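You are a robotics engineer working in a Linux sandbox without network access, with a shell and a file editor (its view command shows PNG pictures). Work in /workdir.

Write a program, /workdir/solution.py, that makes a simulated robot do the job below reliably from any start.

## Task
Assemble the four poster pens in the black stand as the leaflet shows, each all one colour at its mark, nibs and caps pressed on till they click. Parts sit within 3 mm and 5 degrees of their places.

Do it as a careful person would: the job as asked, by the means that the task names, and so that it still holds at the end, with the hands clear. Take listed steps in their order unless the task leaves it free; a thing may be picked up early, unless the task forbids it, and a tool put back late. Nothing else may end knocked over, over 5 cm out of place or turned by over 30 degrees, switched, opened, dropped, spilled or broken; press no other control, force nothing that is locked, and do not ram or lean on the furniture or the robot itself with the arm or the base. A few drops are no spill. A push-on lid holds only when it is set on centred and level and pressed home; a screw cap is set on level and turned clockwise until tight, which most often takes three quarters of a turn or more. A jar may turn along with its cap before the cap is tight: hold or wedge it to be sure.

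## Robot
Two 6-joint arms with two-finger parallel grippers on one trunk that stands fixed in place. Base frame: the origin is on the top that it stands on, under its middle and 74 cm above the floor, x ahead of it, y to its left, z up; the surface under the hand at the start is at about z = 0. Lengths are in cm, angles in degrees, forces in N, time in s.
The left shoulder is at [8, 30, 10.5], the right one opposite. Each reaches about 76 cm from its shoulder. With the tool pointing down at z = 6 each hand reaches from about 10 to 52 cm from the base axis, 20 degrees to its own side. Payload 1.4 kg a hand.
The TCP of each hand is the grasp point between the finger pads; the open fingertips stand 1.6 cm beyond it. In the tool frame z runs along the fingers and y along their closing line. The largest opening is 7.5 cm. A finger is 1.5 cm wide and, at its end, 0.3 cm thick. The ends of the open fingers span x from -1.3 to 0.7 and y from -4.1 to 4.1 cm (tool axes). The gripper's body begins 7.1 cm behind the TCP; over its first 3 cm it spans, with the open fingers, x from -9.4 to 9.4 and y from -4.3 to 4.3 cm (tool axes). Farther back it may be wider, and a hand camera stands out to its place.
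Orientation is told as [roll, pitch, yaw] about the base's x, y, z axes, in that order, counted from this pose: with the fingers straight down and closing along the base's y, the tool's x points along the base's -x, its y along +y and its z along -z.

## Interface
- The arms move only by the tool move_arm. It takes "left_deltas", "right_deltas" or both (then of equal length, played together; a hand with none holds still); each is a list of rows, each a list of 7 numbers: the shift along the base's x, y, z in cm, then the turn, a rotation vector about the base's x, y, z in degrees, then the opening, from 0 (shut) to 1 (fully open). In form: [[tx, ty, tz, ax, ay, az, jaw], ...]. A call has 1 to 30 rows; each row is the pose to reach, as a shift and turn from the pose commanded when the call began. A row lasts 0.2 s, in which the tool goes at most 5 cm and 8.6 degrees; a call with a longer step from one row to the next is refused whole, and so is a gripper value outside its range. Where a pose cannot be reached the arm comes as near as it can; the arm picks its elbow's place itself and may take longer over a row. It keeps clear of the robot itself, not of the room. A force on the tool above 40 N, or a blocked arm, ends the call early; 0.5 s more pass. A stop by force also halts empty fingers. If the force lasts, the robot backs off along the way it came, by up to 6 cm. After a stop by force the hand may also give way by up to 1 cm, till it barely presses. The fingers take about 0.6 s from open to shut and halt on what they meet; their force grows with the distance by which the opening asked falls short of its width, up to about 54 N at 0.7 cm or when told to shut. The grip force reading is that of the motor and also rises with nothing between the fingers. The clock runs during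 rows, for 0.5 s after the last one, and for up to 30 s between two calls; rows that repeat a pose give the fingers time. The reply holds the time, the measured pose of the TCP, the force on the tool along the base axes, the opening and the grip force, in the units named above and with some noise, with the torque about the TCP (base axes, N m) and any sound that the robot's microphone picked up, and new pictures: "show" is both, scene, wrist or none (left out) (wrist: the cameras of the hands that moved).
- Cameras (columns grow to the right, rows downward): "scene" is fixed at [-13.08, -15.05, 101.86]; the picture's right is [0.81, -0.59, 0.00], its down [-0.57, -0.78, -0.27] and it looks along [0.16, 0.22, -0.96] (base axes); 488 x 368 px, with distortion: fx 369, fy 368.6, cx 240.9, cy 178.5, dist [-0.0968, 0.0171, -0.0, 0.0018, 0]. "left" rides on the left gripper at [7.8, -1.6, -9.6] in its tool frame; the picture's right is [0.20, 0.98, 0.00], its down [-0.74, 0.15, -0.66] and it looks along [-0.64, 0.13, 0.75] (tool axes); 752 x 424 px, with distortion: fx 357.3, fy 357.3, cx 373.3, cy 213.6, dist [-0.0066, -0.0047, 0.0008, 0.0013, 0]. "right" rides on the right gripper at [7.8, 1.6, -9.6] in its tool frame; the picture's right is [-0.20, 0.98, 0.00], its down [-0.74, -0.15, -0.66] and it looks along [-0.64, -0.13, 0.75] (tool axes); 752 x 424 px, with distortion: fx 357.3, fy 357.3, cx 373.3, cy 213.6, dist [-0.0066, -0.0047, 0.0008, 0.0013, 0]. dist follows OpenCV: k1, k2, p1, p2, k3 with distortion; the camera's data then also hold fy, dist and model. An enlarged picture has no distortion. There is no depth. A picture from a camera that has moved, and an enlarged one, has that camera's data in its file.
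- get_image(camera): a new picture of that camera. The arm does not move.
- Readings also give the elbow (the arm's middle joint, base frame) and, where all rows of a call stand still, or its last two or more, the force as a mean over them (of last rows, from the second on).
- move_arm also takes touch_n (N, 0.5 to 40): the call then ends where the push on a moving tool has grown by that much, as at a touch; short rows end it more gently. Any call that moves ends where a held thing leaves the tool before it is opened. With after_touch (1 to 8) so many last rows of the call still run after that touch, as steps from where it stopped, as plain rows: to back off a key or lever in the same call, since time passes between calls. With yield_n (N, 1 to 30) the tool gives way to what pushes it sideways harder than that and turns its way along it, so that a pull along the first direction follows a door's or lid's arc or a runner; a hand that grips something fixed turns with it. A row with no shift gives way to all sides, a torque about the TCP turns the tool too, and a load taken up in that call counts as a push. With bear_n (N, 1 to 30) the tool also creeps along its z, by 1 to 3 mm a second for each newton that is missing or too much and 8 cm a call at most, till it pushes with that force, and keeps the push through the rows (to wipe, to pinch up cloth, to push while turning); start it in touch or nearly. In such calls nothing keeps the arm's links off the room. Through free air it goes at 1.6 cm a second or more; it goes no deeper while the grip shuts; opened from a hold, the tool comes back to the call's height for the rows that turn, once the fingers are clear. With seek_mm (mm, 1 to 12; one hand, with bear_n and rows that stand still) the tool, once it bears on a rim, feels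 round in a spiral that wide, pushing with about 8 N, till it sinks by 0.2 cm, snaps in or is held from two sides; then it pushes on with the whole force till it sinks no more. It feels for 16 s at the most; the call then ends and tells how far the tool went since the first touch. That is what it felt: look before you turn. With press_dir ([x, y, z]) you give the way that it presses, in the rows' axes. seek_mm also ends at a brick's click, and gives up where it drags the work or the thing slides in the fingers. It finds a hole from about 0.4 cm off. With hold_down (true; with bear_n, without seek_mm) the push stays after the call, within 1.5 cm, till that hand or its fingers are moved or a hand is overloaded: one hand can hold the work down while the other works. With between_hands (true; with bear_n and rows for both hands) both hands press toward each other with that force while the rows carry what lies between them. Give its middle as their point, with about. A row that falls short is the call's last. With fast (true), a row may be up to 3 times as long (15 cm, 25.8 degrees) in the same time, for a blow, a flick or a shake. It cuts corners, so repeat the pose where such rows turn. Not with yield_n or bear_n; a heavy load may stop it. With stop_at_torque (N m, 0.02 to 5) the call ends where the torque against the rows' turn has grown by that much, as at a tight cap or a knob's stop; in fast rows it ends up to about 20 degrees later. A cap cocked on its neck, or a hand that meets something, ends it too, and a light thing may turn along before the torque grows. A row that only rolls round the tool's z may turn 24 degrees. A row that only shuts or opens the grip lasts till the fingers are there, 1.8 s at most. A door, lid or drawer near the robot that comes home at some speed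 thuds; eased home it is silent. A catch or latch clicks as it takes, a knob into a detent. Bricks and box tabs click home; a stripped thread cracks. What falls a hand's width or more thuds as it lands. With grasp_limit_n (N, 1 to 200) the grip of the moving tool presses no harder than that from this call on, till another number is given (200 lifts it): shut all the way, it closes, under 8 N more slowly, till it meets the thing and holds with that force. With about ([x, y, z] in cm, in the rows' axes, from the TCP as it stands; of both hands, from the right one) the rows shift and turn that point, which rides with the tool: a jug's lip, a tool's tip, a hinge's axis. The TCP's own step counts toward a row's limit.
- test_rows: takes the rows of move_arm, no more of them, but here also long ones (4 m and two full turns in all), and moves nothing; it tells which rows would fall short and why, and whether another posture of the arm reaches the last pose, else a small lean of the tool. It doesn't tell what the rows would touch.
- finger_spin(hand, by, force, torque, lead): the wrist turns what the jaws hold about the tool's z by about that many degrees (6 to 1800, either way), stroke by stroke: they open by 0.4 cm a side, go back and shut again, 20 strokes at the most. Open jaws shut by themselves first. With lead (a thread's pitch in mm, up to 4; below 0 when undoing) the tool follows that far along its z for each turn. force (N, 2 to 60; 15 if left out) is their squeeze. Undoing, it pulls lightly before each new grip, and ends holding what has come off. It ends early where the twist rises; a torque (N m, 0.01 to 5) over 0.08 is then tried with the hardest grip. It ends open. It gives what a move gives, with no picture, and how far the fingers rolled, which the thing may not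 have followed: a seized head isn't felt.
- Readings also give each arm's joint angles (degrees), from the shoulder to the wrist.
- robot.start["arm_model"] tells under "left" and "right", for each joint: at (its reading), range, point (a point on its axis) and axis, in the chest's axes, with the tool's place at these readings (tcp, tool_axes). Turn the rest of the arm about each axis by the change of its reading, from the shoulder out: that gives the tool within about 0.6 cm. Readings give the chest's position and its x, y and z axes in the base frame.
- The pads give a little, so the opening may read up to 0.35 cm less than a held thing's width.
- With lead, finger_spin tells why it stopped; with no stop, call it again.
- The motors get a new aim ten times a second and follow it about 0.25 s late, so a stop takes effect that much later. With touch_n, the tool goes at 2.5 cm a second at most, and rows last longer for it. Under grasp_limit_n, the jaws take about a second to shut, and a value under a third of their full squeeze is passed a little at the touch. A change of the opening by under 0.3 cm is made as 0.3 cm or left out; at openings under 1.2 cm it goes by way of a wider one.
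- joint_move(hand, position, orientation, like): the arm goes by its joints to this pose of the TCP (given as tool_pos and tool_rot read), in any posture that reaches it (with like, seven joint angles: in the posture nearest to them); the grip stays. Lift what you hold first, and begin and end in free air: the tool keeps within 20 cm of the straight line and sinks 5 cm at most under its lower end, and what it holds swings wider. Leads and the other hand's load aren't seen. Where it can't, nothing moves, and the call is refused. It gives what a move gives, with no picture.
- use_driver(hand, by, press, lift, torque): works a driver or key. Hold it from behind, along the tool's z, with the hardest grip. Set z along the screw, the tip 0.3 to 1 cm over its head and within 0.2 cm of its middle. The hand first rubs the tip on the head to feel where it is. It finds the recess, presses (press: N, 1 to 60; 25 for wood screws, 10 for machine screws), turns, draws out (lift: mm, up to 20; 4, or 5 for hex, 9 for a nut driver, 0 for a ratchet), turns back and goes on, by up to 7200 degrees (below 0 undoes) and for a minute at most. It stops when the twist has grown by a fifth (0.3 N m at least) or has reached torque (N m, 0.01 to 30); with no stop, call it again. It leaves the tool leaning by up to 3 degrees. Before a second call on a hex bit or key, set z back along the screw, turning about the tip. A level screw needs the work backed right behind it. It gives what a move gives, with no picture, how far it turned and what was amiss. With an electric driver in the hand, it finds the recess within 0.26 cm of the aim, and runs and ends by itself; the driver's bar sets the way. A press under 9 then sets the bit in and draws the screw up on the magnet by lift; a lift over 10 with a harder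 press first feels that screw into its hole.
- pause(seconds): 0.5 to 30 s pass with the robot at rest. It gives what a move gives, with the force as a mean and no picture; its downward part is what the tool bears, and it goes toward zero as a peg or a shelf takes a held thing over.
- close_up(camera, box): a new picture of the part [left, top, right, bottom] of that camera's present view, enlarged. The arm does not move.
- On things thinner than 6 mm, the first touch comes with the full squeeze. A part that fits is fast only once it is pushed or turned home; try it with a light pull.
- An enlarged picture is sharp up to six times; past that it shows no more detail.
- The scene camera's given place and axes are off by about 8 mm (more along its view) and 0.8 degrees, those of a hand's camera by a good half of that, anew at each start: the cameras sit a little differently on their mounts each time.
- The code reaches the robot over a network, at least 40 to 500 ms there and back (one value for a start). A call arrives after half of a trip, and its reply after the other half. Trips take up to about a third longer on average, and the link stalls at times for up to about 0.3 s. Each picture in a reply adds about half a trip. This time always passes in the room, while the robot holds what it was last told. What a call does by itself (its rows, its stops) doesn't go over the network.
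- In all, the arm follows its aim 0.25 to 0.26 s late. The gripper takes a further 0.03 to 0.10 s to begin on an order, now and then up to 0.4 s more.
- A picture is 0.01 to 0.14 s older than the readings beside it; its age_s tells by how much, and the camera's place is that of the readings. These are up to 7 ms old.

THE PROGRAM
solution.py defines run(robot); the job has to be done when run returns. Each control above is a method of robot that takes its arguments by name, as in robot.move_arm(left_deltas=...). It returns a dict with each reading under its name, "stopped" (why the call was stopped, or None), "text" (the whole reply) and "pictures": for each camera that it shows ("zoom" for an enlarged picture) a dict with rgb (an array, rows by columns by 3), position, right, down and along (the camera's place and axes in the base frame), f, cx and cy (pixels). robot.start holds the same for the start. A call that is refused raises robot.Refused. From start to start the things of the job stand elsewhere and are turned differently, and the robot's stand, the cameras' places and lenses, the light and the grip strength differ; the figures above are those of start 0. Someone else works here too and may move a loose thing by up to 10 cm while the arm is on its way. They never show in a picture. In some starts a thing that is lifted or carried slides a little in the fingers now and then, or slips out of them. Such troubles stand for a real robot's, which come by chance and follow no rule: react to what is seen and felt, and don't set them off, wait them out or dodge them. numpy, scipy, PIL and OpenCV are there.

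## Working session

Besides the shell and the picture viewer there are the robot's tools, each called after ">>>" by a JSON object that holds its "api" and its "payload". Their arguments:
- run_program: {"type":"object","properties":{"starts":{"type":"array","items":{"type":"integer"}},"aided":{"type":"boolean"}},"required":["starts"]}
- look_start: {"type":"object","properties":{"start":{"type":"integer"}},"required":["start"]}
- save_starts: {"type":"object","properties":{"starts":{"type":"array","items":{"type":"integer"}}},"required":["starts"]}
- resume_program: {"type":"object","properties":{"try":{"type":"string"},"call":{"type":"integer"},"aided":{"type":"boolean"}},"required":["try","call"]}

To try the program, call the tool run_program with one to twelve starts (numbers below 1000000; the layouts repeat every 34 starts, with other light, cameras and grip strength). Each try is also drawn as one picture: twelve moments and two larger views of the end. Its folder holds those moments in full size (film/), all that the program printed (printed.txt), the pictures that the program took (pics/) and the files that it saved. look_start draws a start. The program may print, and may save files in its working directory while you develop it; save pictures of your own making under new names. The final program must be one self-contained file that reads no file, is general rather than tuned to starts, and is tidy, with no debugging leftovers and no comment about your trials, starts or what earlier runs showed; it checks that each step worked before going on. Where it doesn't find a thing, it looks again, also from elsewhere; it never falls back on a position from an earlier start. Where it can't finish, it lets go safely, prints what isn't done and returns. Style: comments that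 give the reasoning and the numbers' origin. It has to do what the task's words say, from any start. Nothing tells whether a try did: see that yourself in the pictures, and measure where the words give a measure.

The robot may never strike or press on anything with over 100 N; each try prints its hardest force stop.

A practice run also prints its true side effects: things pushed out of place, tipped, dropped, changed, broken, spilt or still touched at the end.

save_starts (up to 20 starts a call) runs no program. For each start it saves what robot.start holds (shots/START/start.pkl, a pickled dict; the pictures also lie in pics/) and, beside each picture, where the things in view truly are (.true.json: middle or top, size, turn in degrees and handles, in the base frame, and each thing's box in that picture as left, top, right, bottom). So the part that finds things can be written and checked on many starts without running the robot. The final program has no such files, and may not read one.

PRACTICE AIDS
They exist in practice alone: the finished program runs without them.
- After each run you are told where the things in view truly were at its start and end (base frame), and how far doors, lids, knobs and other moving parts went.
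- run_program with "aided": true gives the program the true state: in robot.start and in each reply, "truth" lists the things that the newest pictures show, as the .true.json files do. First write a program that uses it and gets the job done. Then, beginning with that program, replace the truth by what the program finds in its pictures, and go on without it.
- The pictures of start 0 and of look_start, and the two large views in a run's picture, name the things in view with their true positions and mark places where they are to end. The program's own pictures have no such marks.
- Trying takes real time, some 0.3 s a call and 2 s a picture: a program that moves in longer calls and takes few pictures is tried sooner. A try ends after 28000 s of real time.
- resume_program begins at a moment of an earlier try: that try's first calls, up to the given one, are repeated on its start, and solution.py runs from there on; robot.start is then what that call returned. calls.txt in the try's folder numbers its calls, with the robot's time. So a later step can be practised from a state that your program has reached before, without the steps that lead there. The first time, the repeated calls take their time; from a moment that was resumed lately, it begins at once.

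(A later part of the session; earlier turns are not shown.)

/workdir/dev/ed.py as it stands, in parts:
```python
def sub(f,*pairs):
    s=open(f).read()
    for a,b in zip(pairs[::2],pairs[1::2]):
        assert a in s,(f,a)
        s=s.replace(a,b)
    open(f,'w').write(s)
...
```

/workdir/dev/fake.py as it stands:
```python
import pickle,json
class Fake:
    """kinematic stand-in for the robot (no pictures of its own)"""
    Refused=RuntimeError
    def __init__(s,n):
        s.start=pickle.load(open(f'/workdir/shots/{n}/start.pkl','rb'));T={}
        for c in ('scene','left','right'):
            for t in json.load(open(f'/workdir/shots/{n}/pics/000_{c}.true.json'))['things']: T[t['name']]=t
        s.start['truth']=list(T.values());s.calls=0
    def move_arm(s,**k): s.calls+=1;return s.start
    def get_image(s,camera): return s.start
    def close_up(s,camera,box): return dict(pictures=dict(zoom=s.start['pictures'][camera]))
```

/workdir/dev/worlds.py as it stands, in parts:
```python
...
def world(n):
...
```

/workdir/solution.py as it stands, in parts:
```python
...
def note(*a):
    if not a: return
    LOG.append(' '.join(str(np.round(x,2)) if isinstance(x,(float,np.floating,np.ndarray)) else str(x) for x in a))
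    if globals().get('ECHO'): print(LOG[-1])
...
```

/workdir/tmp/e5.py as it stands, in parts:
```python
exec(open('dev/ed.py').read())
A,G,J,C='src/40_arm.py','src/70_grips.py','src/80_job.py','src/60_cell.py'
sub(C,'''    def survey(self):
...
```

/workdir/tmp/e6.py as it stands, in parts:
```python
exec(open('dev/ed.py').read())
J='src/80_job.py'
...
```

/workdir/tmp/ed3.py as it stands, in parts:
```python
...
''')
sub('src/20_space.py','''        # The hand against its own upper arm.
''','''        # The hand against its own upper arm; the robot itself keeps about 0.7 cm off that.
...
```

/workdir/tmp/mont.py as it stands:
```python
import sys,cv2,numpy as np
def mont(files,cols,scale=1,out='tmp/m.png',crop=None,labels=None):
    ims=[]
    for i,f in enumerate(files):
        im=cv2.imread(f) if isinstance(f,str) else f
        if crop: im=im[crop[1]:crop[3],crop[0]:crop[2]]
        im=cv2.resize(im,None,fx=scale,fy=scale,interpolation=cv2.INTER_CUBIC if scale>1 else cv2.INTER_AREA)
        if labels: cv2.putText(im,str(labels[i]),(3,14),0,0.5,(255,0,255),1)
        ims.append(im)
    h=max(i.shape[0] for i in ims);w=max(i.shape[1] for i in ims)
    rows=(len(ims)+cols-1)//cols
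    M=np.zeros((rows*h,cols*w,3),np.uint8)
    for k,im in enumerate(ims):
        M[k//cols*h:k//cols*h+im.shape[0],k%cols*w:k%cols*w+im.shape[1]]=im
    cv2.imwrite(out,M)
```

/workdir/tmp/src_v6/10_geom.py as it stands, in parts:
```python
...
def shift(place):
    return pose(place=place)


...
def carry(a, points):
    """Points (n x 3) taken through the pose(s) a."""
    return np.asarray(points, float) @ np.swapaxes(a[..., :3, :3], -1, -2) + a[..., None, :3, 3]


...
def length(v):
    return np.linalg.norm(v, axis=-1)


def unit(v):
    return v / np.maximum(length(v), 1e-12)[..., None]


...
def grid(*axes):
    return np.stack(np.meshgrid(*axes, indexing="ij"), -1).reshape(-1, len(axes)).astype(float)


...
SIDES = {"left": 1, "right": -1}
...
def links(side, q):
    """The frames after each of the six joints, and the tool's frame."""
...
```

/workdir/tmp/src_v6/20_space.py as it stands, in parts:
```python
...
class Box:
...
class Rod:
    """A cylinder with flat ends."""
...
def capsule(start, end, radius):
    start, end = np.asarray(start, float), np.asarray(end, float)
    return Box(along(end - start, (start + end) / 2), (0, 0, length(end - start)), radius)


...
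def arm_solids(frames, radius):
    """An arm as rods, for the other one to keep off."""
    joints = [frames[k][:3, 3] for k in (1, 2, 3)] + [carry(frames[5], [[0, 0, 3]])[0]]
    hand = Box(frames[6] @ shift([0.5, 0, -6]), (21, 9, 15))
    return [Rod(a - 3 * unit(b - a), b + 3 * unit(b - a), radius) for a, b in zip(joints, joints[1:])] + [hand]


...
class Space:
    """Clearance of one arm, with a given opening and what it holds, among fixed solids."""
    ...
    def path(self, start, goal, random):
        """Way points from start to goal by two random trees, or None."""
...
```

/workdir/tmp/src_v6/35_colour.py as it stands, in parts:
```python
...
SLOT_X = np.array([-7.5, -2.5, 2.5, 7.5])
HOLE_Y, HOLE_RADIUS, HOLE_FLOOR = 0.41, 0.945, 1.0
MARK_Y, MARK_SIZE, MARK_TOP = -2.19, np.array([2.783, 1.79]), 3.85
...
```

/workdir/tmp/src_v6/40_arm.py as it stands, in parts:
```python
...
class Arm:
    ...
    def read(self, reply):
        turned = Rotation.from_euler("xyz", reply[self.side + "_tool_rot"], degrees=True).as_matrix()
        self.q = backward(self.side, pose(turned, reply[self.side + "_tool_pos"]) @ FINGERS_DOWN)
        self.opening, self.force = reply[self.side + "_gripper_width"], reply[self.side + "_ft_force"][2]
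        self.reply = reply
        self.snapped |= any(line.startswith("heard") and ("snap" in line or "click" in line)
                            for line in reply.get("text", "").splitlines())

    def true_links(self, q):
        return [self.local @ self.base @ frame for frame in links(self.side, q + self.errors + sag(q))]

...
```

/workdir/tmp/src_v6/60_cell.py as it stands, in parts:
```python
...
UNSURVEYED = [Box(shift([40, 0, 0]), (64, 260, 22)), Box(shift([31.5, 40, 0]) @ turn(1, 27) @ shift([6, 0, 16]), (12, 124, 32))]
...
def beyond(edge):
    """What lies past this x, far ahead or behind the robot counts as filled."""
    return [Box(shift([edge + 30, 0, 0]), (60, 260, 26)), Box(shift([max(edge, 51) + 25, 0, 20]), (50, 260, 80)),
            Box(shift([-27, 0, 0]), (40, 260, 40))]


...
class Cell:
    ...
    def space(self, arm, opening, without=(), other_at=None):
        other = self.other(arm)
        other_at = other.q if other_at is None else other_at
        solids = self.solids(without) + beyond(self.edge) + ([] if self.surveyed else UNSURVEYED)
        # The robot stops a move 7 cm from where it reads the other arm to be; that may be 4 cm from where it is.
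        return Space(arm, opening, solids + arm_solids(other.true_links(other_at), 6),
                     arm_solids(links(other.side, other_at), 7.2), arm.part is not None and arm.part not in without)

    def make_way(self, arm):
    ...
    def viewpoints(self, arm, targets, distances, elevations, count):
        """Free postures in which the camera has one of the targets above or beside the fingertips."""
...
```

```bash
cd /workdir; python3 tmp/i7.py 2>&1 | tail -40; head -20 runs/036_start91/log.txt | cut -c1-220; sed -n 1,70p runs/036_start91/calls.txt | cut -c1-160
```

```text
030_start43/
    right
    [75. 21. 58.  8. -1. 93.]
    [ 92. -22.  85.  72.   0.   0.]
    ('hand', np.float64(3.3), np.float64(10.5), 11.1, array([-8.3,  3.3, -7.3]), array([ 1.4, -9.3, 34.4]))
    ('links', np.float64(11.8), np.float64(19.4), 19.4, array([ -4.2,  -3. , -21. ]), array([-9.9, -8.8, 45.2]))
032_start108
    right
    [ 71.  12.  55.  48.   8. -80.]
    [ 92. -22.  86.  72.  -0.   0.]
    ('hand', np.float64(2.3), np.float64(9.8), 9.8, array([ 0.6, -0.9,  1.6]), array([-1. , -8.5, 31.2]))
    ('links', np.float64(16.9), np.float64(24.1), 24.1, array([ -5.5,   6.4, -16.6]), array([ -8.2, -11.3,  50.3]))
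036_start91/
    right
    [ 79.  21.  70.  37. -20.  96.]
    [ 91. -22.  85.  72.   1.  -0.]
    ('hand', np.float64(0.9), np.float64(8.3), 8.7, array([-8.3, -3.3, -7.3]), array([-2.7, -9.1, 23.6]))
    ('links', np.float64(1.7), np.float64(9.0), 9.0, array([ -3.7,  -6.5, -16.6]), array([-4.6, -8.7, 34.3]))
  TEXT right hand out of reach, approached as far as the arm can: row 11 (row 11: the arm would meet the other arm; short by 1.3 cm and 3.0 degrees)
  TEXT the right forearm leant on something, up to 5 N
STOP ['right hand out of reach, approached as far as the arm can: row 11 (row 11: the arm would meet the other arm; short by 1.3 cm and 3.0 degrees)'] None [ 73.39  41.73  41.07  74.04 -13.63 100.62]
  TEXT right hand out of reach, approached as far as the arm can: row 1 (row 1: the arm would meet the other arm; short by 1.8 cm and 6.0 degrees)
STOP ['right hand out of reach, approached as far as the arm can: row 1 (row 1: the arm would meet the other arm; short by 1.8 cm and 6.0 degrees)'] None [ 73.39  41.73  41.07  74.04 -13.63 100.62]
  TEXT right hand out of reach, approached as far as the arm can: row 1 (row 1: the arm would meet the other arm; short by 1.8 cm and 6.0 degrees)
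STOP ['right hand out of reach, approached as far as the arm can: row 1 (row 1: the arm would meet the other arm; short by 1.8 cm and 6.0 degrees)'] None [ 73.39  41.73  41.07  74.04 -13.63 100.62]
TROUBLE the right arm found no free way 
   miss (7 -2 -25) (-18 -19 55)
resync [ 0.06  0.36 -0.05 -0.46  0.57  0.13]
rack? [ 18.85 -11.28   1.4 ] 0.74 10
rack? [19.21 35.87  2.41] 0.57 30
seen #0 green barrel m0.41 f0.47 n190 [ 20.34 -21.08   3.56] tilt 113.1
   score 0.61
seen #0 yellow cap m0.97 f0.98 n118 [ 21.29 -13.66   1.67] tilt 0.4
   score 1.9
seen #0 yellow cap m0.97 f0.98 n118 [ 21.29 -13.66   1.67] tilt 0.4
   score 1.9
seen #0 yellow cap m0.75 f0.76 n159 [ 21.28 -13.61   5.55] tilt 179.7
   score 1.43
1 0.2 s get_image
2 2.2 s move_arm
3 2.5 s get_image
4 4.6 s move_arm
5 5.0 s get_image
6 5.5 s close_up
7 13.6 s move_arm
8 14.0 s get_image
9 16.0 s move_arm
10 16.3 s get_image
11 18.3 s move_arm
12 18.7 s get_image
13 19.3 s close_up
14 27.4 s move_arm
15 32.3 s move_arm
16 32.6 s get_image
17 39.9 s move_arm
18 40.2 s get_image
19 40.9 s close_up
20 49.1 s move_arm
21 49.4 s get_image
22 50.1 s close_up
23 56.4 s move_arm
24 56.8 s get_image
25 57.5 s close_up
26 66.4 s move_arm
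27 66.8 s get_image
28 67.6 s close_up
29 77.1 s move_arm
30 78.1 s move_arm
31 78.5 s get_image
32 79.2 s close_up
33 89.0 s move_arm
34 91.8 s move_arm
35 98.7 s move_arm
36 101.6 s move_arm
37 102.0 s get_image
38 102.6 s close_up
39 110.5 s move_arm
40 110.9 s get_image
41 111.5 s close_up
42 122.0 s move_arm
43 122.3 s get_image
44 122.9 s close_up
45 129.0 s move_arm
46 130.1 s move_arm
47 131.2 s move_arm
48 132.6 s move_arm
49 134.1 s move_arm
50 136.3 s move_arm
51 137.4 s joint_move
52 137.7 s get_image
53 138.4 s close_up
54 148.1 s move_arm
55 149.3 s move_arm
56 149.8 s get_image
57 150.5 s close_up
58 158.6 s move_arm
59 158.9 s get_image
60 166.5 s move_arm
61 167.8 s move_arm
62 174.8 s move_arm
63 176.2 s move_arm
64 176.6 s get_image
65 181.5 s move_arm
66 181.8 s get_image
67 188.4 s move_arm
68 188.7 s get_image
69 211.8 s move_arm
70 217.2 s move_arm
```

```bash
cd /workdir; (time python3 tmp/c5.py 9 18 21 27 3 5) > tmp/c5_before.txt 2>&1; cat tmp/c5_before.txt; cat dev/ana.py | head -30
```

```text
9 48s ynib:l43 7.1+0.6 | bnib:Rl-110(1.4)^7>(26,-2) l-59 5.8+0.8 | gnib:NOGRIP
18 35s ynib:Rl100(2.4)^6>(23,1) l67 4.4+2.3 | rcap:Rl90(0.1)^12>(17,66 rack) l61 3.7+2.5
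21 53s rnib:Rl70(1.6)^7>(23,-9) r73 4.5+4.4 | gnib:Rl-100(1.8)^17>(17,57 rack) l-47 4.7+2.3 | gcap:Rl90(0.5)^23>(20,54 rack) l43 3.5+2.4
27 62s rnib:r73 4.1+3.3 | gnib:Rl90(1.6)^19>(21,54 rack) l67 4.0+1.9 | bnib:Rl90(0.2)^34>(21,55 rack) l61 4.4+0.9 | ynib:NOGRIP | ycap:Rl90(0.2)^26>(18,57 rack) Sl55(2.5)^8>(19,55 rack up) l19 0.3+1.4
3 146s rnib:Rr-90(2.1)^5>(23,-21) r79 4.0+2.0 | gnib:Rr100(2.0)^9>(20,-22) r79 4.0+1.2 | bnib:Rr-80(1.4)^5>(22,-22) r79 4.0+1.3 | gcap:Rr-90(0.1)^5>(23,-21) r73 2.3+1.4 | rcap:NOGRIP
5 41s rnib:Rr110(0.5)^5>(13,-19) r73 4.1+4.5 | bnib:Rl-100(3.7)^17>(20,43 rack) l67 4.3+2.6 | ycap:Sl-47(3.3)^34>(19,45 rack up) l19 0.3+2.5

real	6m37.325s
user	6m29.844s
sys	0m0.378s
import glob,sys,time,json
exec(''.join(open(f).read() for f in sorted(glob.glob('/workdir/src/*.py')))+open('/workdir/dev/common.py').read())
sys.path[:0]=['/workdir/tmp','/workdir/dev']
from mont import mont
import fake
def unpack(d,arms):
    a=arms[d['side']];a.q=d['q'];a.opening=d['opening'];a.white=d['white']
    return View(dict(rgb=cv2.imdecode(d['rgb'],1),f=d['f'][0],fy=d['f'][1],cx=d['centre'][0],cy=d['centre'][1],dist=d['dist']),a)
def draw(v,pts,im=None,col=(255,0,255)):
    im=v.rgb[...,::-1].copy() if im is None else im
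    if len(pts):
      for u in v.project(pts): cv2.circle(im,tuple((u*16).round().astype(int)),14,col,-1,cv2.LINE_AA,4)
    return im
def load9(n):
    D=pickle.load(open(f'/workdir/runs/009_start{n}/cal.pkl','rb'));arms={h:Arm(fake.Fake(n),h) for h in SIDES}
    for F in D['fingers']:
        V=[unpack(d,arms) for d in F];V[0].arm.mount=V[0].arm.finger_mount=find_mount(V)[0]
    sight=[];views=[]
    for P,cmd,dq in D['views']:
        V=[unpack(d,arms) for d in P];views+=V;f=find_stand(V[-1]) or find_stand(V[0])
        if f is None: continue
        f=fit_outline(V,stand_outline(),f.pose,[2]*3+[6]*3,0.15);sight.append((V[0],inverse(V[0].camera)@f.pose,f.covariance))
    return D,arms,views,sight
def load(path,n=None):
    n=int(path.split('start')[1].split('/')[0])%34 if n is None else n
    D=pickle.load(open(path,'rb'));cell=Job(fake.Fake(n));set_calib(cell,D['calib']);arms={a.side:a for a in cell.arms}
    cell.views=[unpack(d,arms) for d in D['views']];cell.truth={t['name']:t for t in fake.Fake(n).start['truth']}
    return cell,D
def bgr(v): return v.rgb[...,::-1].copy()
def fit_params(setg,g,items,its=4,reach=2.5,prior=None,show=True):
```

```bash
cd /workdir; cp -r src tmp/src_v7 2>/dev/null; python3 - <<'E'
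exec(open('dev/ed.py').read())
sub('src/20_space.py','''    """An arm as rods, for the other one to keep off."""
    joints = [frames[k][:3, 3] for k in (1, 2, 3)] + [carry(frames[5], [[0, 0, 3]])[0]]
    hand = Box(frames[6] @ shift([0.5, 0, -6]), (21, 9, 15))
    return [Rod(a - 3 * unit(b - a), b + 3 * unit(b - a), radius) for a, b in zip(joints, joints[1:])] + [hand]
''','''    """An arm as rods, for the other one to keep off. The forearm begins 4 cm behind the elbow's axis."""
    joints = [frames[k][:3, 3] for k in (1, 2, 3)] + [carry(frames[5], [[0, 0, 3]])[0]]
    hand = Box(frames[6] @ shift([0.5, 0, -6]), (21, 9, 15))
    corner = capsule(*carry(frames[2], [-4 * X, 0 * X]), radius + 0.8)
    return [Rod(a - 3 * unit(b - a), b + 3 * unit(b - a), radius) for a, b in zip(joints, joints[1:])] + [hand, corner]
''')
sub('src/60_cell.py','''        # The robot stops a move 7 cm from where it reads the other arm to be; that may be 4 cm from where it is.
        return Space(arm, opening, solids + arm_solids(other.true_links(other_at), 6),
                     arm_solids(links(other.side, other_at), 7.2), arm.part is not None and arm.part not in without)
''','''        # The robot stops a move 7 cm from where it reads the other arm to be. That may be 4 cm from where
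        # the arm is, so till the calibration is done the arms keep that much farther apart.
        barred = arm_solids(links(other.side, other_at), 7.2 if self.surveyed else 11)
        return Space(arm, opening, solids + arm_solids(other.true_links(other_at), 6), barred,
                     arm.part is not None and arm.part not in without)
''')
E
cat > tmp/v1.py <<'E'
exec(open('/workdir/dev/worlds.py').read())
# viewpoints for calibration, per radius
import types
for n in (9,18,21,27,3,0,23):
    cell=world(n);cell.surveyed=False;cell.racks=[];cell.leaflet=None
    for p in cell.parts.values(): p.pose=None
    for rad in (7.2,9.5,11):
        def space(self,arm,opening,without=(),other_at=None):
            other=self.other(arm);other_at=other.q if other_at is None else other_at
            solids=self.solids(without)+beyond(self.edge)+UNSURVEYED
            return Space(arm,opening,solids+arm_solids(other.true_links(other_at),6),arm_solids(links(other.side,other_at),rad),False)
        cell.space=types.MethodType(space,cell)
        out=[]
        for arm in cell.arms:
            marks = carry(cell.stand, grid(SLOT_X, [MARK_Y, HOLE_Y], [MARK_TOP]))
            far = max(36, length(cell.stand[:2, 3] - [6, 30 * SIDES[arm.side]]) - 15)
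            q = cell.viewpoints(arm, marks[2:6], (19, far), (30, 90), 200)
            ok=sum(cell.space(arm,7.5).path(arm.q,x,cell.random) is not None for x in q[:6])
            out.append('%s %d std %s paths %d'%(arm.side,len(q),q.std(0).round(),ok))
        print(n,cell.stand[:2,3].round(),rad,*out,flush=True)
E
time python3 tmp/v1.py
```

```text
9 [18. 47.] 7.2 left 200 std [30. 10.  9.  6. 25. 80.] paths 6 right 8 std [12. 16. 15. 18. 28. 64.] paths 6
9 [18. 47.] 9.5 left 200 std [31. 11.  9.  6. 27. 80.] paths 6 right 7 std [ 5. 13. 17. 19. 11. 23.] paths 6
9 [18. 47.] 11 left 186 std [31. 11.  9.  6. 28. 78.] paths 6 right 3 std [ 4.  7.  9. 29. 27. 66.] paths 3
18 [16. 47.] 7.2 left 147 std [30. 10.  8.  5. 26. 78.] paths 6 right 7 std [12. 17. 16. 12. 24. 48.] paths 6
18 [16. 47.] 9.5 left 151 std [32. 11.  9.  5. 28. 78.] paths 6 right 5 std [ 6. 19. 20. 18. 24. 56.] paths 5
18 [16. 47.] 11 left 176 std [31. 11.  9.  5. 27. 76.] paths 6 right 2 std [ 5.  1. 13. 53. 17. 68.] paths 2
21 [22. 32.] 7.2 left 92 std [33.  9.  8.  4. 26. 65.] paths 6 right 61 std [10. 16. 22. 23. 27. 60.] paths 6
21 [22. 32.] 9.5 left 91 std [34.  8.  8.  5. 25. 77.] paths 6 right 55 std [11. 12. 18. 25. 25. 64.] paths 6
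21 [22. 32.] 11 left 90 std [35.  9.  8.  5. 27. 79.] paths 6 right 50 std [ 9. 17. 24. 25. 24. 60.] paths 6
27 [23. 32.] 7.2 left 58 std [33.  7.  7.  4. 22. 64.] paths 6 right 61 std [11. 15. 21. 21. 27. 65.] paths 6
27 [23. 32.] 9.5 left 63 std [39.  7.  7.  4. 27. 79.] paths 6 right 38 std [ 6. 12. 16. 25. 22. 63.] paths 6
27 [23. 32.] 11 left 54 std [38.  8.  8.  4. 27. 78.] paths 6 right 41 std [ 8. 15. 22. 27. 23. 59.] paths 6
3 [20. 15.] 7.2 left 186 std [28. 11.  9.  6. 28. 75.] paths 6 right 200 std [11. 15. 21. 20. 25. 71.] paths 6
3 [20. 15.] 9.5 left 196 std [27. 11.  8.  6. 27. 73.] paths 6 right 152 std [10. 16. 22. 22. 23. 61.] paths 6
3 [20. 15.] 11 left 176 std [29. 11.  9.  7. 28. 76.] paths 6 right 119 std [11. 15. 20. 23. 24. 63.] paths 6
0 [18.  9.] 7.2 left 200 std [22. 13. 11.  7. 26. 82.] paths 6 right 200 std [14. 14. 16. 16. 25. 70.] paths 6
0 [18.  9.] 9.5 left 200 std [21. 13. 10.  8. 26. 74.] paths 6 right 200 std [13. 16. 18. 16. 24. 65.] paths 6
0 [18.  9.] 11 left 200 std [23. 12. 10.  9. 27. 77.] paths 6 right 200 std [14. 15. 18. 16. 26. 66.] paths 6
23 [22. 15.] 7.2 left 200 std [25. 11. 10.  6. 26. 82.] paths 6 right 200 std [12. 15. 20. 19. 24. 71.] paths 6
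23 [22. 15.] 9.5 left 200 std [23. 11.  9.  6. 26. 75.] paths 6 right 200 std [12. 16. 21. 20. 23. 66.] paths 6
23 [22. 15.] 11 left 200 std [26. 11. 10.  8. 27. 82.] paths 6 right 183 std [11. 17. 23. 22. 24. 68.] paths 6
real	0m42.561s
user	0m36.164s
sys	0m0.885s
```

```bash
cd /workdir; python3 - <<'E'
exec(open('dev/ed.py').read())
sub('src/60_cell.py','7.2 if self.surveyed else 11)','7.2 if self.surveyed else 9.5)','so till the calibration is done the arms keep that much farther apart.','so till the calibration is done the arms keep farther apart.')
E
(timeout 280 python3 tmp/c5.py 9 18 21 > tmp/c5_a.txt 2>&1 &  timeout 280 python3 tmp/c5.py 27 5 > tmp/c5_b.txt 2>&1; wait); cat tmp/c5_a.txt tmp/c5_b.txt
```

```text
9 50s ynib:l43 7.1+0.6 | bnib:Rl-110(1.4)^7>(26,-2) l-59 5.8+0.8 | gnib:NOGRIP
18 35s ynib:Rl100(2.4)^6>(23,1) l67 4.4+2.3 | rcap:Rl90(0.1)^12>(17,66 rack) l61 3.7+2.5
21 65s rnib:Rl70(1.6)^7>(23,-9) r73 4.5+4.4 | gnib:Rl-100(1.8)^17>(17,57 rack) l-47 4.7+2.3 | gcap:Rl90(0.5)^23>(20,54 rack) l43 3.5+2.4
27 89s rnib:r73 4.1+3.3 | gnib:Rl90(1.6)^19>(21,54 rack) l67 4.0+1.9 | bnib:Rl90(0.2)^34>(21,55 rack) l61 4.4+0.9 | ynib:NOGRIP | ycap:Rl90(0.2)^26>(18,57 rack) Sl55(2.5)^8>(19,55 rack up) l19 0.3+1.4
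5 49s rnib:Rr110(0.5)^5>(13,-19) r73 4.1+4.5 | bnib:Rl-100(3.7)^17>(20,43 rack) l67 4.3+2.6 | ycap:Sl-47(3.3)^34>(19,45 rack up) l19 0.3+2.5
```

```bash
cd /workdir; grep -l Traceback runs/*/log.txt; grep -h -A0 "Error" runs/*/log.txt runs/*/printed.txt | sort | uniq -c | sort -rn | head; grep -n "note\w*(" src/*.py | wc -l; grep -n "note\w*(" src/*.py | cut -c1-110; for d in runs/03[5-7]*; do echo $d $(cat $d/printed.txt | tr '\n' ' ' | cut -c1-150) $(tail -1 $d/calls.txt); done
```

```text
runs/016_start17/log.txt
runs/017_start17/log.txt
runs/018_start17/log.txt
runs/019_start17/log.txt
runs/019_start4/log.txt
runs/020_start17/log.txt
runs/026_start5/log.txt
runs/026_start6/log.txt
runs/029_start48/log.txt
      8 --
      4 TypeError: 'NoneType' object is not subscriptable
      3 ValueError: min() iterable argument is empty
      1 ValueError: zero-size array to reduction operation minimum which has no identity
      1 AssertionError: ('', array([-41.99,  -0.63, 101.82,  78.81,   0.  , 126.99]))
37
src/40_arm.py:69:            note_text(reply, self)
src/40_arm.py:75:                note("STOP", [l for l in reply["text"].split("\n") if "reach" in l], reply["s
src/40_arm.py:97:                note("resync", self.q - self.command)
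src/40_arm.py:111:        note_miss(self.miss(goal))
src/55_find.py:90:        note("rack?", rack.top[:3, 3], max(f.found for f in fits),len(fits))
src/55_find.py:225:        note("   contrast", np.percentile(abs(rim - inside), 30))
src/55_find.py:228:    note("   flip", part.name, sign, mouth.found, closed.found, mouth.merit, closed.merit, 
src/60_cell.py:119:            note(*["NO WAY", arm.side, arm.q, goal, arm.held] * (way is None))
src/60_cell.py:213:        note("anchor", "stand" if mark is STAND else "rack", "f%.2f n%d" % (fit.found, fit.
src/60_cell.py:334:                    note("rack moved", step_between(rack.top, top))
src/60_cell.py:351:                note("stand moved", step_between(self.stand, move @ self.stand))
src/60_cell.py:377:                    note_fit("seen", view, part, fit)
src/60_cell.py:378:                    note("   score", score)
src/70_grips.py:212:    note("plan", part.name, "rough" * rough, best and '%s lean %d open %.2f cost %.2f %.2f
src/70_grips.py:269:    note("plan shove", part.name, best and best[0].side, best_cost, best and best[2])
src/80_job.py:37:        note_fit("doubt", views[-1], part, fit)
src/80_job.py:75:        note_fit("held", view, part, fit)
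src/80_job.py:76:        note("   moved in hand", untwist(inverse(last) @ fit.pose), "off", fit.pose[:3, 3] - 
src/80_job.py:89:        note_fit("target", views[-1], base, fit)
src/80_job.py:90:        note("   moved", untwist(inverse(base.pose) @ fit.pose))
src/80_job.py:153:                note("in", aside, (arm.tool @ arm.held)[:3, 3] - job.seat(part), arm.force, 
src/80_job.py:155:            note("blocked")
src/80_job.py:203:            note_fit("doubt", view, part, fit)
src/80_job.py:206:        note_fit("inspect", view, part, fit)
src/80_job.py:215:        note("   rested", (at - fit.pose)[:3, 3])
src/80_job.py:221:            note_fit("near", view, other, fit)
src/80_job.py:235:            note("landed", arm.miss(tool), arm.force)
src/80_job.py:251:        note("pick lean %d open %.2f cost %.2f" % (pick.lean, pick.opening, pick.cost))
src/80_job.py:255:        note("grip", arm.opening, arm.reply[arm.side + "_gripper_force"], arm.miss(pick.tool
src/80_job.py:364:        note("put down", part.name, goal[:3, 3], goal[:3, 2], cost, (tool @ arm.held)[2, 3] 
src/80_job.py:383:            note("press", force, (arm.tool @ arm.held)[:3, 3] - self.seat(part), arm.reply[a
src/80_job.py:411:            note_fit("check", views[-1], shown, fit)
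src/80_job.py:412:            note("   off", fit.pose[:3, 3] - self.seat(shown))
src/80_job.py:464:                    note("lost", arm.part.name, arm.tool[:3, 3])
src/80_job.py:479:            note("TROUBLE", trouble, "" if isinstance(trouble, Trouble) else traceback.forma
src/80_job.py:520:        note("SURVEYED", [part.name for part in self.parts.values() if part.pose is None], d
src/80_job.py:523:            note("STAGE DONE", shape.name, dump_stage(self, shape.name))
runs/035_start113 All four pens are assembled. troubles 6 blocked 1 cpu 334 MB 353 914 1714.5 s move_arm
runs/035_start68 All four pens are assembled. troubles 0 blocked 3 cpu 263 MB 352 816 1283.0 s move_arm
runs/035_start69 All four pens are assembled. troubles 0 blocked 0 cpu 236 MB 352 845 1433.1 s move_arm
runs/035_start71 All four pens are assembled. troubles 1 blocked 23 cpu 362 MB 351 1133 1739.9 s move_arm
runs/035_start73 All four pens are assembled. troubles 2 blocked 1 cpu 288 MB 367 886 1573.7 s move_arm
runs/035_start76 All four pens are assembled. troubles 8 blocked 1 cpu 343 MB 367 858 1888.9 s move_arm
runs/035_start83 All four pens are assembled. troubles 10 blocked 12 cpu 420 MB 366 1143 2050.7 s move_arm
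runs/035_start87 All four pens are assembled. troubles 2 blocked 12 cpu 334 MB 353 985 1591.6 s move_arm
runs/036_start88 All four pens are assembled. troubles 0 blocked 4 cpu 283 MB 351 834 1414.8 s move_arm
runs/036_start90 All four pens are assembled. troubles 0 blocked 1 cpu 266 MB 352 835 1366.2 s move_arm
runs/036_start91 All four pens are assembled. troubles 1 blocked 1 cpu 279 MB 353 897 1699.7 s move_arm
runs/036_start92 All four pens are assembled. troubles 0 blocked 2 cpu 270 MB 367 847 1388.2 s move_arm
runs/036_start93 All four pens are assembled. troubles 0 blocked 2 cpu 220 MB 367 746 1347.6 s move_arm
runs/036_start94 All four pens are assembled. troubles 0 blocked 7 cpu 281 MB 367 869 1747.8 s move_arm
runs/036_start96 All four pens are assembled. troubles 0 blocked 0 cpu 268 MB 367 853 1373.7 s move_arm
runs/036_start97 All four pens are assembled. troubles 0 blocked 8 cpu 299 MB 366 943 1543.8 s move_arm
runs/037_start100 All four pens are assembled. troubles 0 blocked 4 cpu 340 MB 353 873 1560.9 s move_arm
runs/037_start101 All four pens are assembled. troubles 0 blocked 2 cpu 304 MB 352 824 1449.1 s move_arm
runs/037_start111 All four pens are assembled. troubles 1 blocked 13 cpu 353 MB 352 999 1679.8 s move_arm
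runs/037_start150 All four pens are assembled. troubles 0 blocked 1 cpu 250 MB 352 851 1580.4 s move_arm
runs/037_start176 All four pens are assembled. troubles 0 blocked 0 cpu 300 MB 351 795 1535.9 s move_arm
runs/037_start197 All four pens are assembled. troubles 0 blocked 2 cpu 335 MB 352 902 1651.0 s move_arm
runs/037_start98 All four pens are assembled. troubles 0 blocked 14 cpu 268 MB 353 883 1328.6 s move_arm
runs/037_start99 All four pens are assembled. troubles 0 blocked 6 cpu 335 MB 352 953 1893.1 s move_arm
```

```bash
cd /workdir; cat > dev/final.py <<'E'
import re,glob,ast,sys
src=''.join(open(f).read() for f in sorted(glob.glob('/workdir/src/*.py')))
out=''.join(l for l in src.splitlines(True) if not re.match(r'\s*note(_fit|_miss|_text)?\(',l))
tree=ast.parse(out)
open(sys.argv[1] if len(sys.argv)>1 else '/workdir/solution.py','w').write(out)
# unused names
loads={n.id for n in ast.walk(tree) if isinstance(n,ast.Name) and isinstance(n.ctx,ast.Load)}|{n.attr for n in ast.walk(tree) if isinstance(n,ast.Attribute) and isinstance(n.ctx,ast.Load)}
for n in ast.walk(tree):
    if isinstance(n,(ast.FunctionDef,ast.ClassDef)) and n.name not in loads and not n.name.startswith('__') and n.name!='run': print('unused def',n.name)
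    if isinstance(n,ast.Attribute) and isinstance(n.ctx,ast.Store) and n.attr not in loads: print('unused attr',n.attr,n.lineno)
    if isinstance(n,ast.FunctionDef):
        l={m.id for m in ast.walk(n) if isinstance(m,ast.Name) and isinstance(m.ctx,ast.Load)}
        s={m.id for m in ast.walk(n) if isinstance(m,ast.Name) and isinstance(m.ctx,ast.Store)}|{a.arg for a in n.args.args}
        for v in s-l-{'_','self'}: print('unused local',n.name,v)
for n in tree.body:
    if isinstance(n,ast.Assign):
        for m in ast.walk(n):
            if isinstance(m,ast.Name) and isinstance(m.ctx,ast.Store) and m.id not in loads: print('unused global',m.id)
    if isinstance(n,(ast.Import,ast.ImportFrom)):
        for a in n.names:
            if (a.asname or a.name) not in loads: print('unused import',a.name)
import builtins
defined=set(dir(builtins))|{n.id for n in ast.walk(tree) if isinstance(n,ast.Name) and isinstance(n.ctx,ast.Store)}|{n.name for n in ast.walk(tree) if isinstance(n,(ast.FunctionDef,ast.ClassDef,ast.ExceptHandler))}|{n.arg for n in ast.walk(tree) if isinstance(n,ast.arg)}|{a.asname or a.name for n in ast.walk(tree) if isinstance(n,(ast.Import,ast.ImportFrom)) for a in n.names}
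print('undefined',{n.id for n in ast.walk(tree) if isinstance(n,ast.Name)}-defined)
L=out.splitlines();print(len(L),'lines; over 120:',sum(len(l)>120 for l in L),'over 130:',sum(len(l)>130 for l in L),'max',max(map(len,L)))
E
python3 dev/final.py tmp/final.py; awk 'length>120 {print FILENAME": "FNR": "length}' src/*.py | wc -l
```

```text
unused local finger_outline _at
undefined set()
2574 lines; over 120: 62 over 130: 12 max 140
65
```

```bash
cd /workdir; awk 'length>120 && $0 !~ /^ *note/ {print substr(FILENAME,5,2)":"FNR":"$0}' src/*.py
```

```text
10:149:    return np.nan_to_num(np.minimum(np.minimum(q - JOINT_RANGE[:, 0], JOINT_RANGE[:, 1] - q).min(-1), 2 * (out - 5)), nan=-99)
20:101:BARRED += [solid for y in (30, -30) for solid in (Box(shift([5.6, y, 0]), (6.2, 18.6, 10), 1.2), capsule([6, y, 0], [6, y, 11], 4.4))]
20:186:            if count % 6 > 3 and count > 40:  # out of a tight spot only short steps lead, each to where there is more room
20:212:            return -length(np.diff(three, axis=0) * HAND_TRAVEL).sum() - 0.5 * max(self.arm.true_tool(three[1])[2, 3], level)
20:218:                if worth([way[k - 1], new, way[k + 1]]) > worth(way[k - 1:k + 2]) + 0.1 and free(way[k - 1], new) and free(new, way[k + 1]):
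35:119:            pieces += [rectangle([x, MARK_Y, MARK_TOP], MARK_SIZE, 9), circle([x, HOLE_Y, STAND_SIZE[2]], HOLE_RADIUS, 24)]
35:176:                eye, middle = view.camera[:3, 3], carry(shift(a) @ heading, [[-scale * SLOT_X[i], -scale * MARK_Y, 0]])[0]
40:95:                self.read(self.robot.joint_move(hand=self.side, position=at[:3, 3].tolist(), orientation=angles.tolist(),
50:42:        far = (-b + np.array([-1, 1])[:, None, None] * np.sqrt(np.maximum(root, 0))) / np.where(abs(a) < 1e-12, 1e-12, a)
50:87:BARREL = Shape("barrel", [(0, 0, TINTED), (0.82, 0, TINTED), (0.9, 0.1, TINTED), (0.9, 5.73, WHITE), (0.9, 6.34, TINTED),
50:89:CORE = Shape("core", [(0, 0, TINTED), (0.51, 0, TINTED), (0.58, 0.12, TINTED), (0.58, 7.78, TINTED), (0.51, 7.9, TINTED),
50:92:                    (0.9, 1.08, WHITE), (0.68, 1.08, WHITE), (0.68, 2.4, WHITE), (0.405, 3.1, WHITE), (0.32, 3.1, TINTED),
55:51:    worth = [view.sees(points, solids).mean() ** 2 * view.f[0] / length(points[0] - view.camera[:3, 3]) for view in views]
55:76:        scores.append(cv2.filter2D(wood, -1, inner / inner.sum() - border / border.sum(), borderType=cv2.BORDER_CONSTANT))
55:87:                tries = [Rack(top @ turn(2, heading) @ shift(place)) for place in grid(np.linspace(-2.6, 2.6, 5), [0], RACK_HEIGHTS)]
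55:88:                fits += [fit_outline(near, rack.outline(), rack.top, [1, 1, 0.01, 0.01, 0.01, 4], 0.8) for rack in tries]
55:125:        if part.pose is not None and not part.sought and view.inside(view.project(carry(part.pose, part.shape.z[:, None] * Z)), -60).any():
55:148:    pale = ramp(hsv_of(view.smooth, view.white)[..., 1], 0.3, 0.2) * ramp(view.smooth.max(-1) / np.median(view.smooth), 0.6, 1.1)
55:151:                                       (2 * (half + slide) + 1,) * 2) for image in (own * (own != GLARE), pale, own != GLARE))
55:153:    for tilt, heading in [(0, 0)] + [(180, 0)] * (shape is not CORE) + list(itertools.product(shape.lying, range(0, 360, 15))):
55:160:        tinted, white, near = np.float32(looks == TINTED), np.float32(looks == WHITE), cv2.dilate(looks, np.ones((7, 7)))
55:165:        score = 2 * overlap(own, tinted) / (np.maximum(overlap(known, tinted), 0.7 * tinted.sum()) + overlap(own, near > 0) + 1)
55:173:        if score > (0.3 if shape is NIB else 0.65) and all(angle_between(at[:3, 2], other[:3, 2]) > 28 for other in chosen):
55:196:    own = np.where(looks == TINTED, ramp(own, 0, 0.6), ramp(own, GLARE, 1)) * seen  # glare gets the benefit of the doubt
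55:204:    shown = len(part.outline(solids)(view, fit.pose)[0]) / (1 + len(part.shape.edges(view.eye_in(fit.pose), 4 / view.f[0])[0]))
55:239:    merits = [fit_part([other], part, at, solids, [0.25] * 3 + [3] * 2, 0.5).merit for other in best_views(views, axis, solids, 3)]
60:9:UNSURVEYED = [Box(shift([40, 0, 0]), (64, 260, 22)), Box(shift([31.5, 40, 0]) @ turn(1, 27) @ shift([6, 0, 16]), (12, 124, 32))]
60:58:            rack.peg_side = np.sign(sum(foot[1] * ((shape is CAP) - (shape is NIB)) for shape, foot in feet)) or rack.peg_side
60:60:            pegs += [Rod(*carry(rack.top, [place, place + PEG_HEIGHT * Z]), PEG_RADIUS) for place in grid(SLOT_X, rows, [0])
60:87:        for level in sorted((level for level in levels if abs(lowest - level) < 1.2), key=lambda level: abs(lowest - level)):
60:190:            views.append(view.arm.zoom(view.project(middle[:3, 3] + 3 * Z), length(middle[:3, 3] - view.camera[:3, 3]) / 19))
60:194:        pens = [solid for part in self.parts.values() if part.fitted for solid in part.solids(fit.pose @ inverse(self.stand) @ part.pose)]
60:244:                tried.append(q[min(order, key=lambda k: in_shadow(marks, marks[0] + lines[k, 0], blocking, 0.5).sum() // 2)])
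60:332:                    top = min(found.top, found.top @ turn(2, 180), key=lambda top: angle_between(top[:3, 0], rack.top[:3, 0]))
60:375:                    at = next((seat for seat in self.seats(part) if at[2, 2] > 0.98 and length(seat[:3, 3] - at[:3, 3]) < 1.2), at)
70:14:PAD_RIM = np.array([[x, 0, z] for z in np.linspace(1.6, -1.6, 33) for x in np.linspace(finger_at(z)[0], FINGER_FRONT, 12)])
70:43:    rows = [grid([0], leans, heights, depths, [0]), grid(slants, leans[leans % 20 == 10], heights[1:-1], depths[:3], [0])]
70:49:    tools = shift(height[:, None] * Z) @ turn(0, slant) @ turn(1, -lean) @ FINGERS_DOWN @ shift(-np.c_[aside, 0 * aside, depth])
70:56:    cost = abs(rail) / 60 + 2 * ramp(abs(rail + 5), 30, 45) + ramp(depth, 0.9, 1.4) + abs(2 * height / top - 1) + abs(aside)
70:62:GRIPS = {(shape, rough): (rough_grips if rough else fitting_grips)(shape) for shape in SHAPES for rough in (False, True)}
70:111:    up, aside = np.maximum(above, part.shape.sunk + 1.3)[..., None] * Z, 0.2 * Z - 3 * unit(tools[..., :3, 0] * [1, 1, 0])
70:122:    return lambda points: np.min([solid.distance(points).min(-1) - cut for solid, cut in near] + [points[..., 2].min(-1)], 0)
70:157:            total = cost[rows] + 4 * ramp(play, 0.35, 0) + 0.5 * ramp(min(a, b), 0.65, 0.05) + 0.3 * ramp(touch, 0.15, 0)
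70:158:            options += [(total[k], rows[k], openings[k], beside[k]) for k in np.flatnonzero((touch > 0.02) & (side > 0.04))]
70:190:    cost = 2 * ramp(clear, 1.8, 0.4) + 1.5 * ramp(room, 20, 4) + 3 * hidden + 1.5 * stretch(arm, goal) + abs(q[:, 0, 4]) / 90
70:256:        play = np.min([distance(ends + steps[1])] + [solid.distance(ends + steps[1]).min(1) for solid in part.solids()], 0)
70:262:            hidden = behind_hand(carry(inverse(tools[:, 0]), part.shape.hull(part.pose)[::7]), arm.mount[:3, 3], 0).mean(1)
70:263:            total = cost + 3 * ramp(play[k], 0.25, 0) + 4 * hidden + stretch(arm, part.pose) + angle_between(hands[k, :3, 2], -Z) / 40
80:85:        spread = [0.1, 0.1, 0.03, 0.3, 0.3] if not first else [0.15, 0.15, 0.05, 1, 1] if anchored else [0.4, 0.4, 0.15, 1, 1]
80:87:        others = [shift(aside * across + up * Z) @ base.pose for aside, up in grid([-0.9, -0.45, 0, 0.45, 0.9], [-0.4, 0, 0.4])]
80:188:        return super().seats(part) + ([shift(self.seat(part))] if base and base.fitted and part.shape is not CORE else [])
80:205:            fit = max([fit] + [found for found, _ in self.finds(view, part, unknown, solids)], key=lambda fit: fit.merit)
80:226:        """Takes the fingers from where they wait to the part; if one lands on something, they try again a little aside."""
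80:257:        least, most = (HOLDS[part.shape][0], pick.width + 0.35) if pick.rough else (pick.width - 0.38, pick.width + 0.15)
80:265:        arm.held = pick.held if width > 2 * part.shape.radius + 0.1 and pick.rough else between_pads(inverse(arm.tool) @ part.pose)
80:321:        others = [other.shape.hull(other.pose) for other in self.parts.values() if other.pose is not None and other is not part]
80:330:        worth = np.minimum(room, part.shape.length / 2 + 5) - abs(spots[:, 0] - 22) / 6 - [stretch(arm, shift(spot)) for spot in spots]
80:348:                cost = cost / 3 + lift + length(spot - arm.tool[:3, 3]) / 60 + 5 * (shape is CORE and tilt == 0)  # it topples easily
80:349:                options += [(cost + self.random.uniform(0, 1.5) * (tilt > 0) - spot[2] / 4, goal, tool, cost)] * int(cost < np.inf)
80:357:            best = min(best, (cost + min(plan(self, part, self.way_in(part))[1], 25), goal, tool), key=lambda option: option[0])
80:488:        parts = [self.parts[shape, colour] for colour in range(4) if all(self.done(self.parts[s, colour]) for s in before)]
80:517:        for step in (self.measure_mounts, self.discover_stand, self.calibrate_on_stand, self.find_furniture, self.find_parts):
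```

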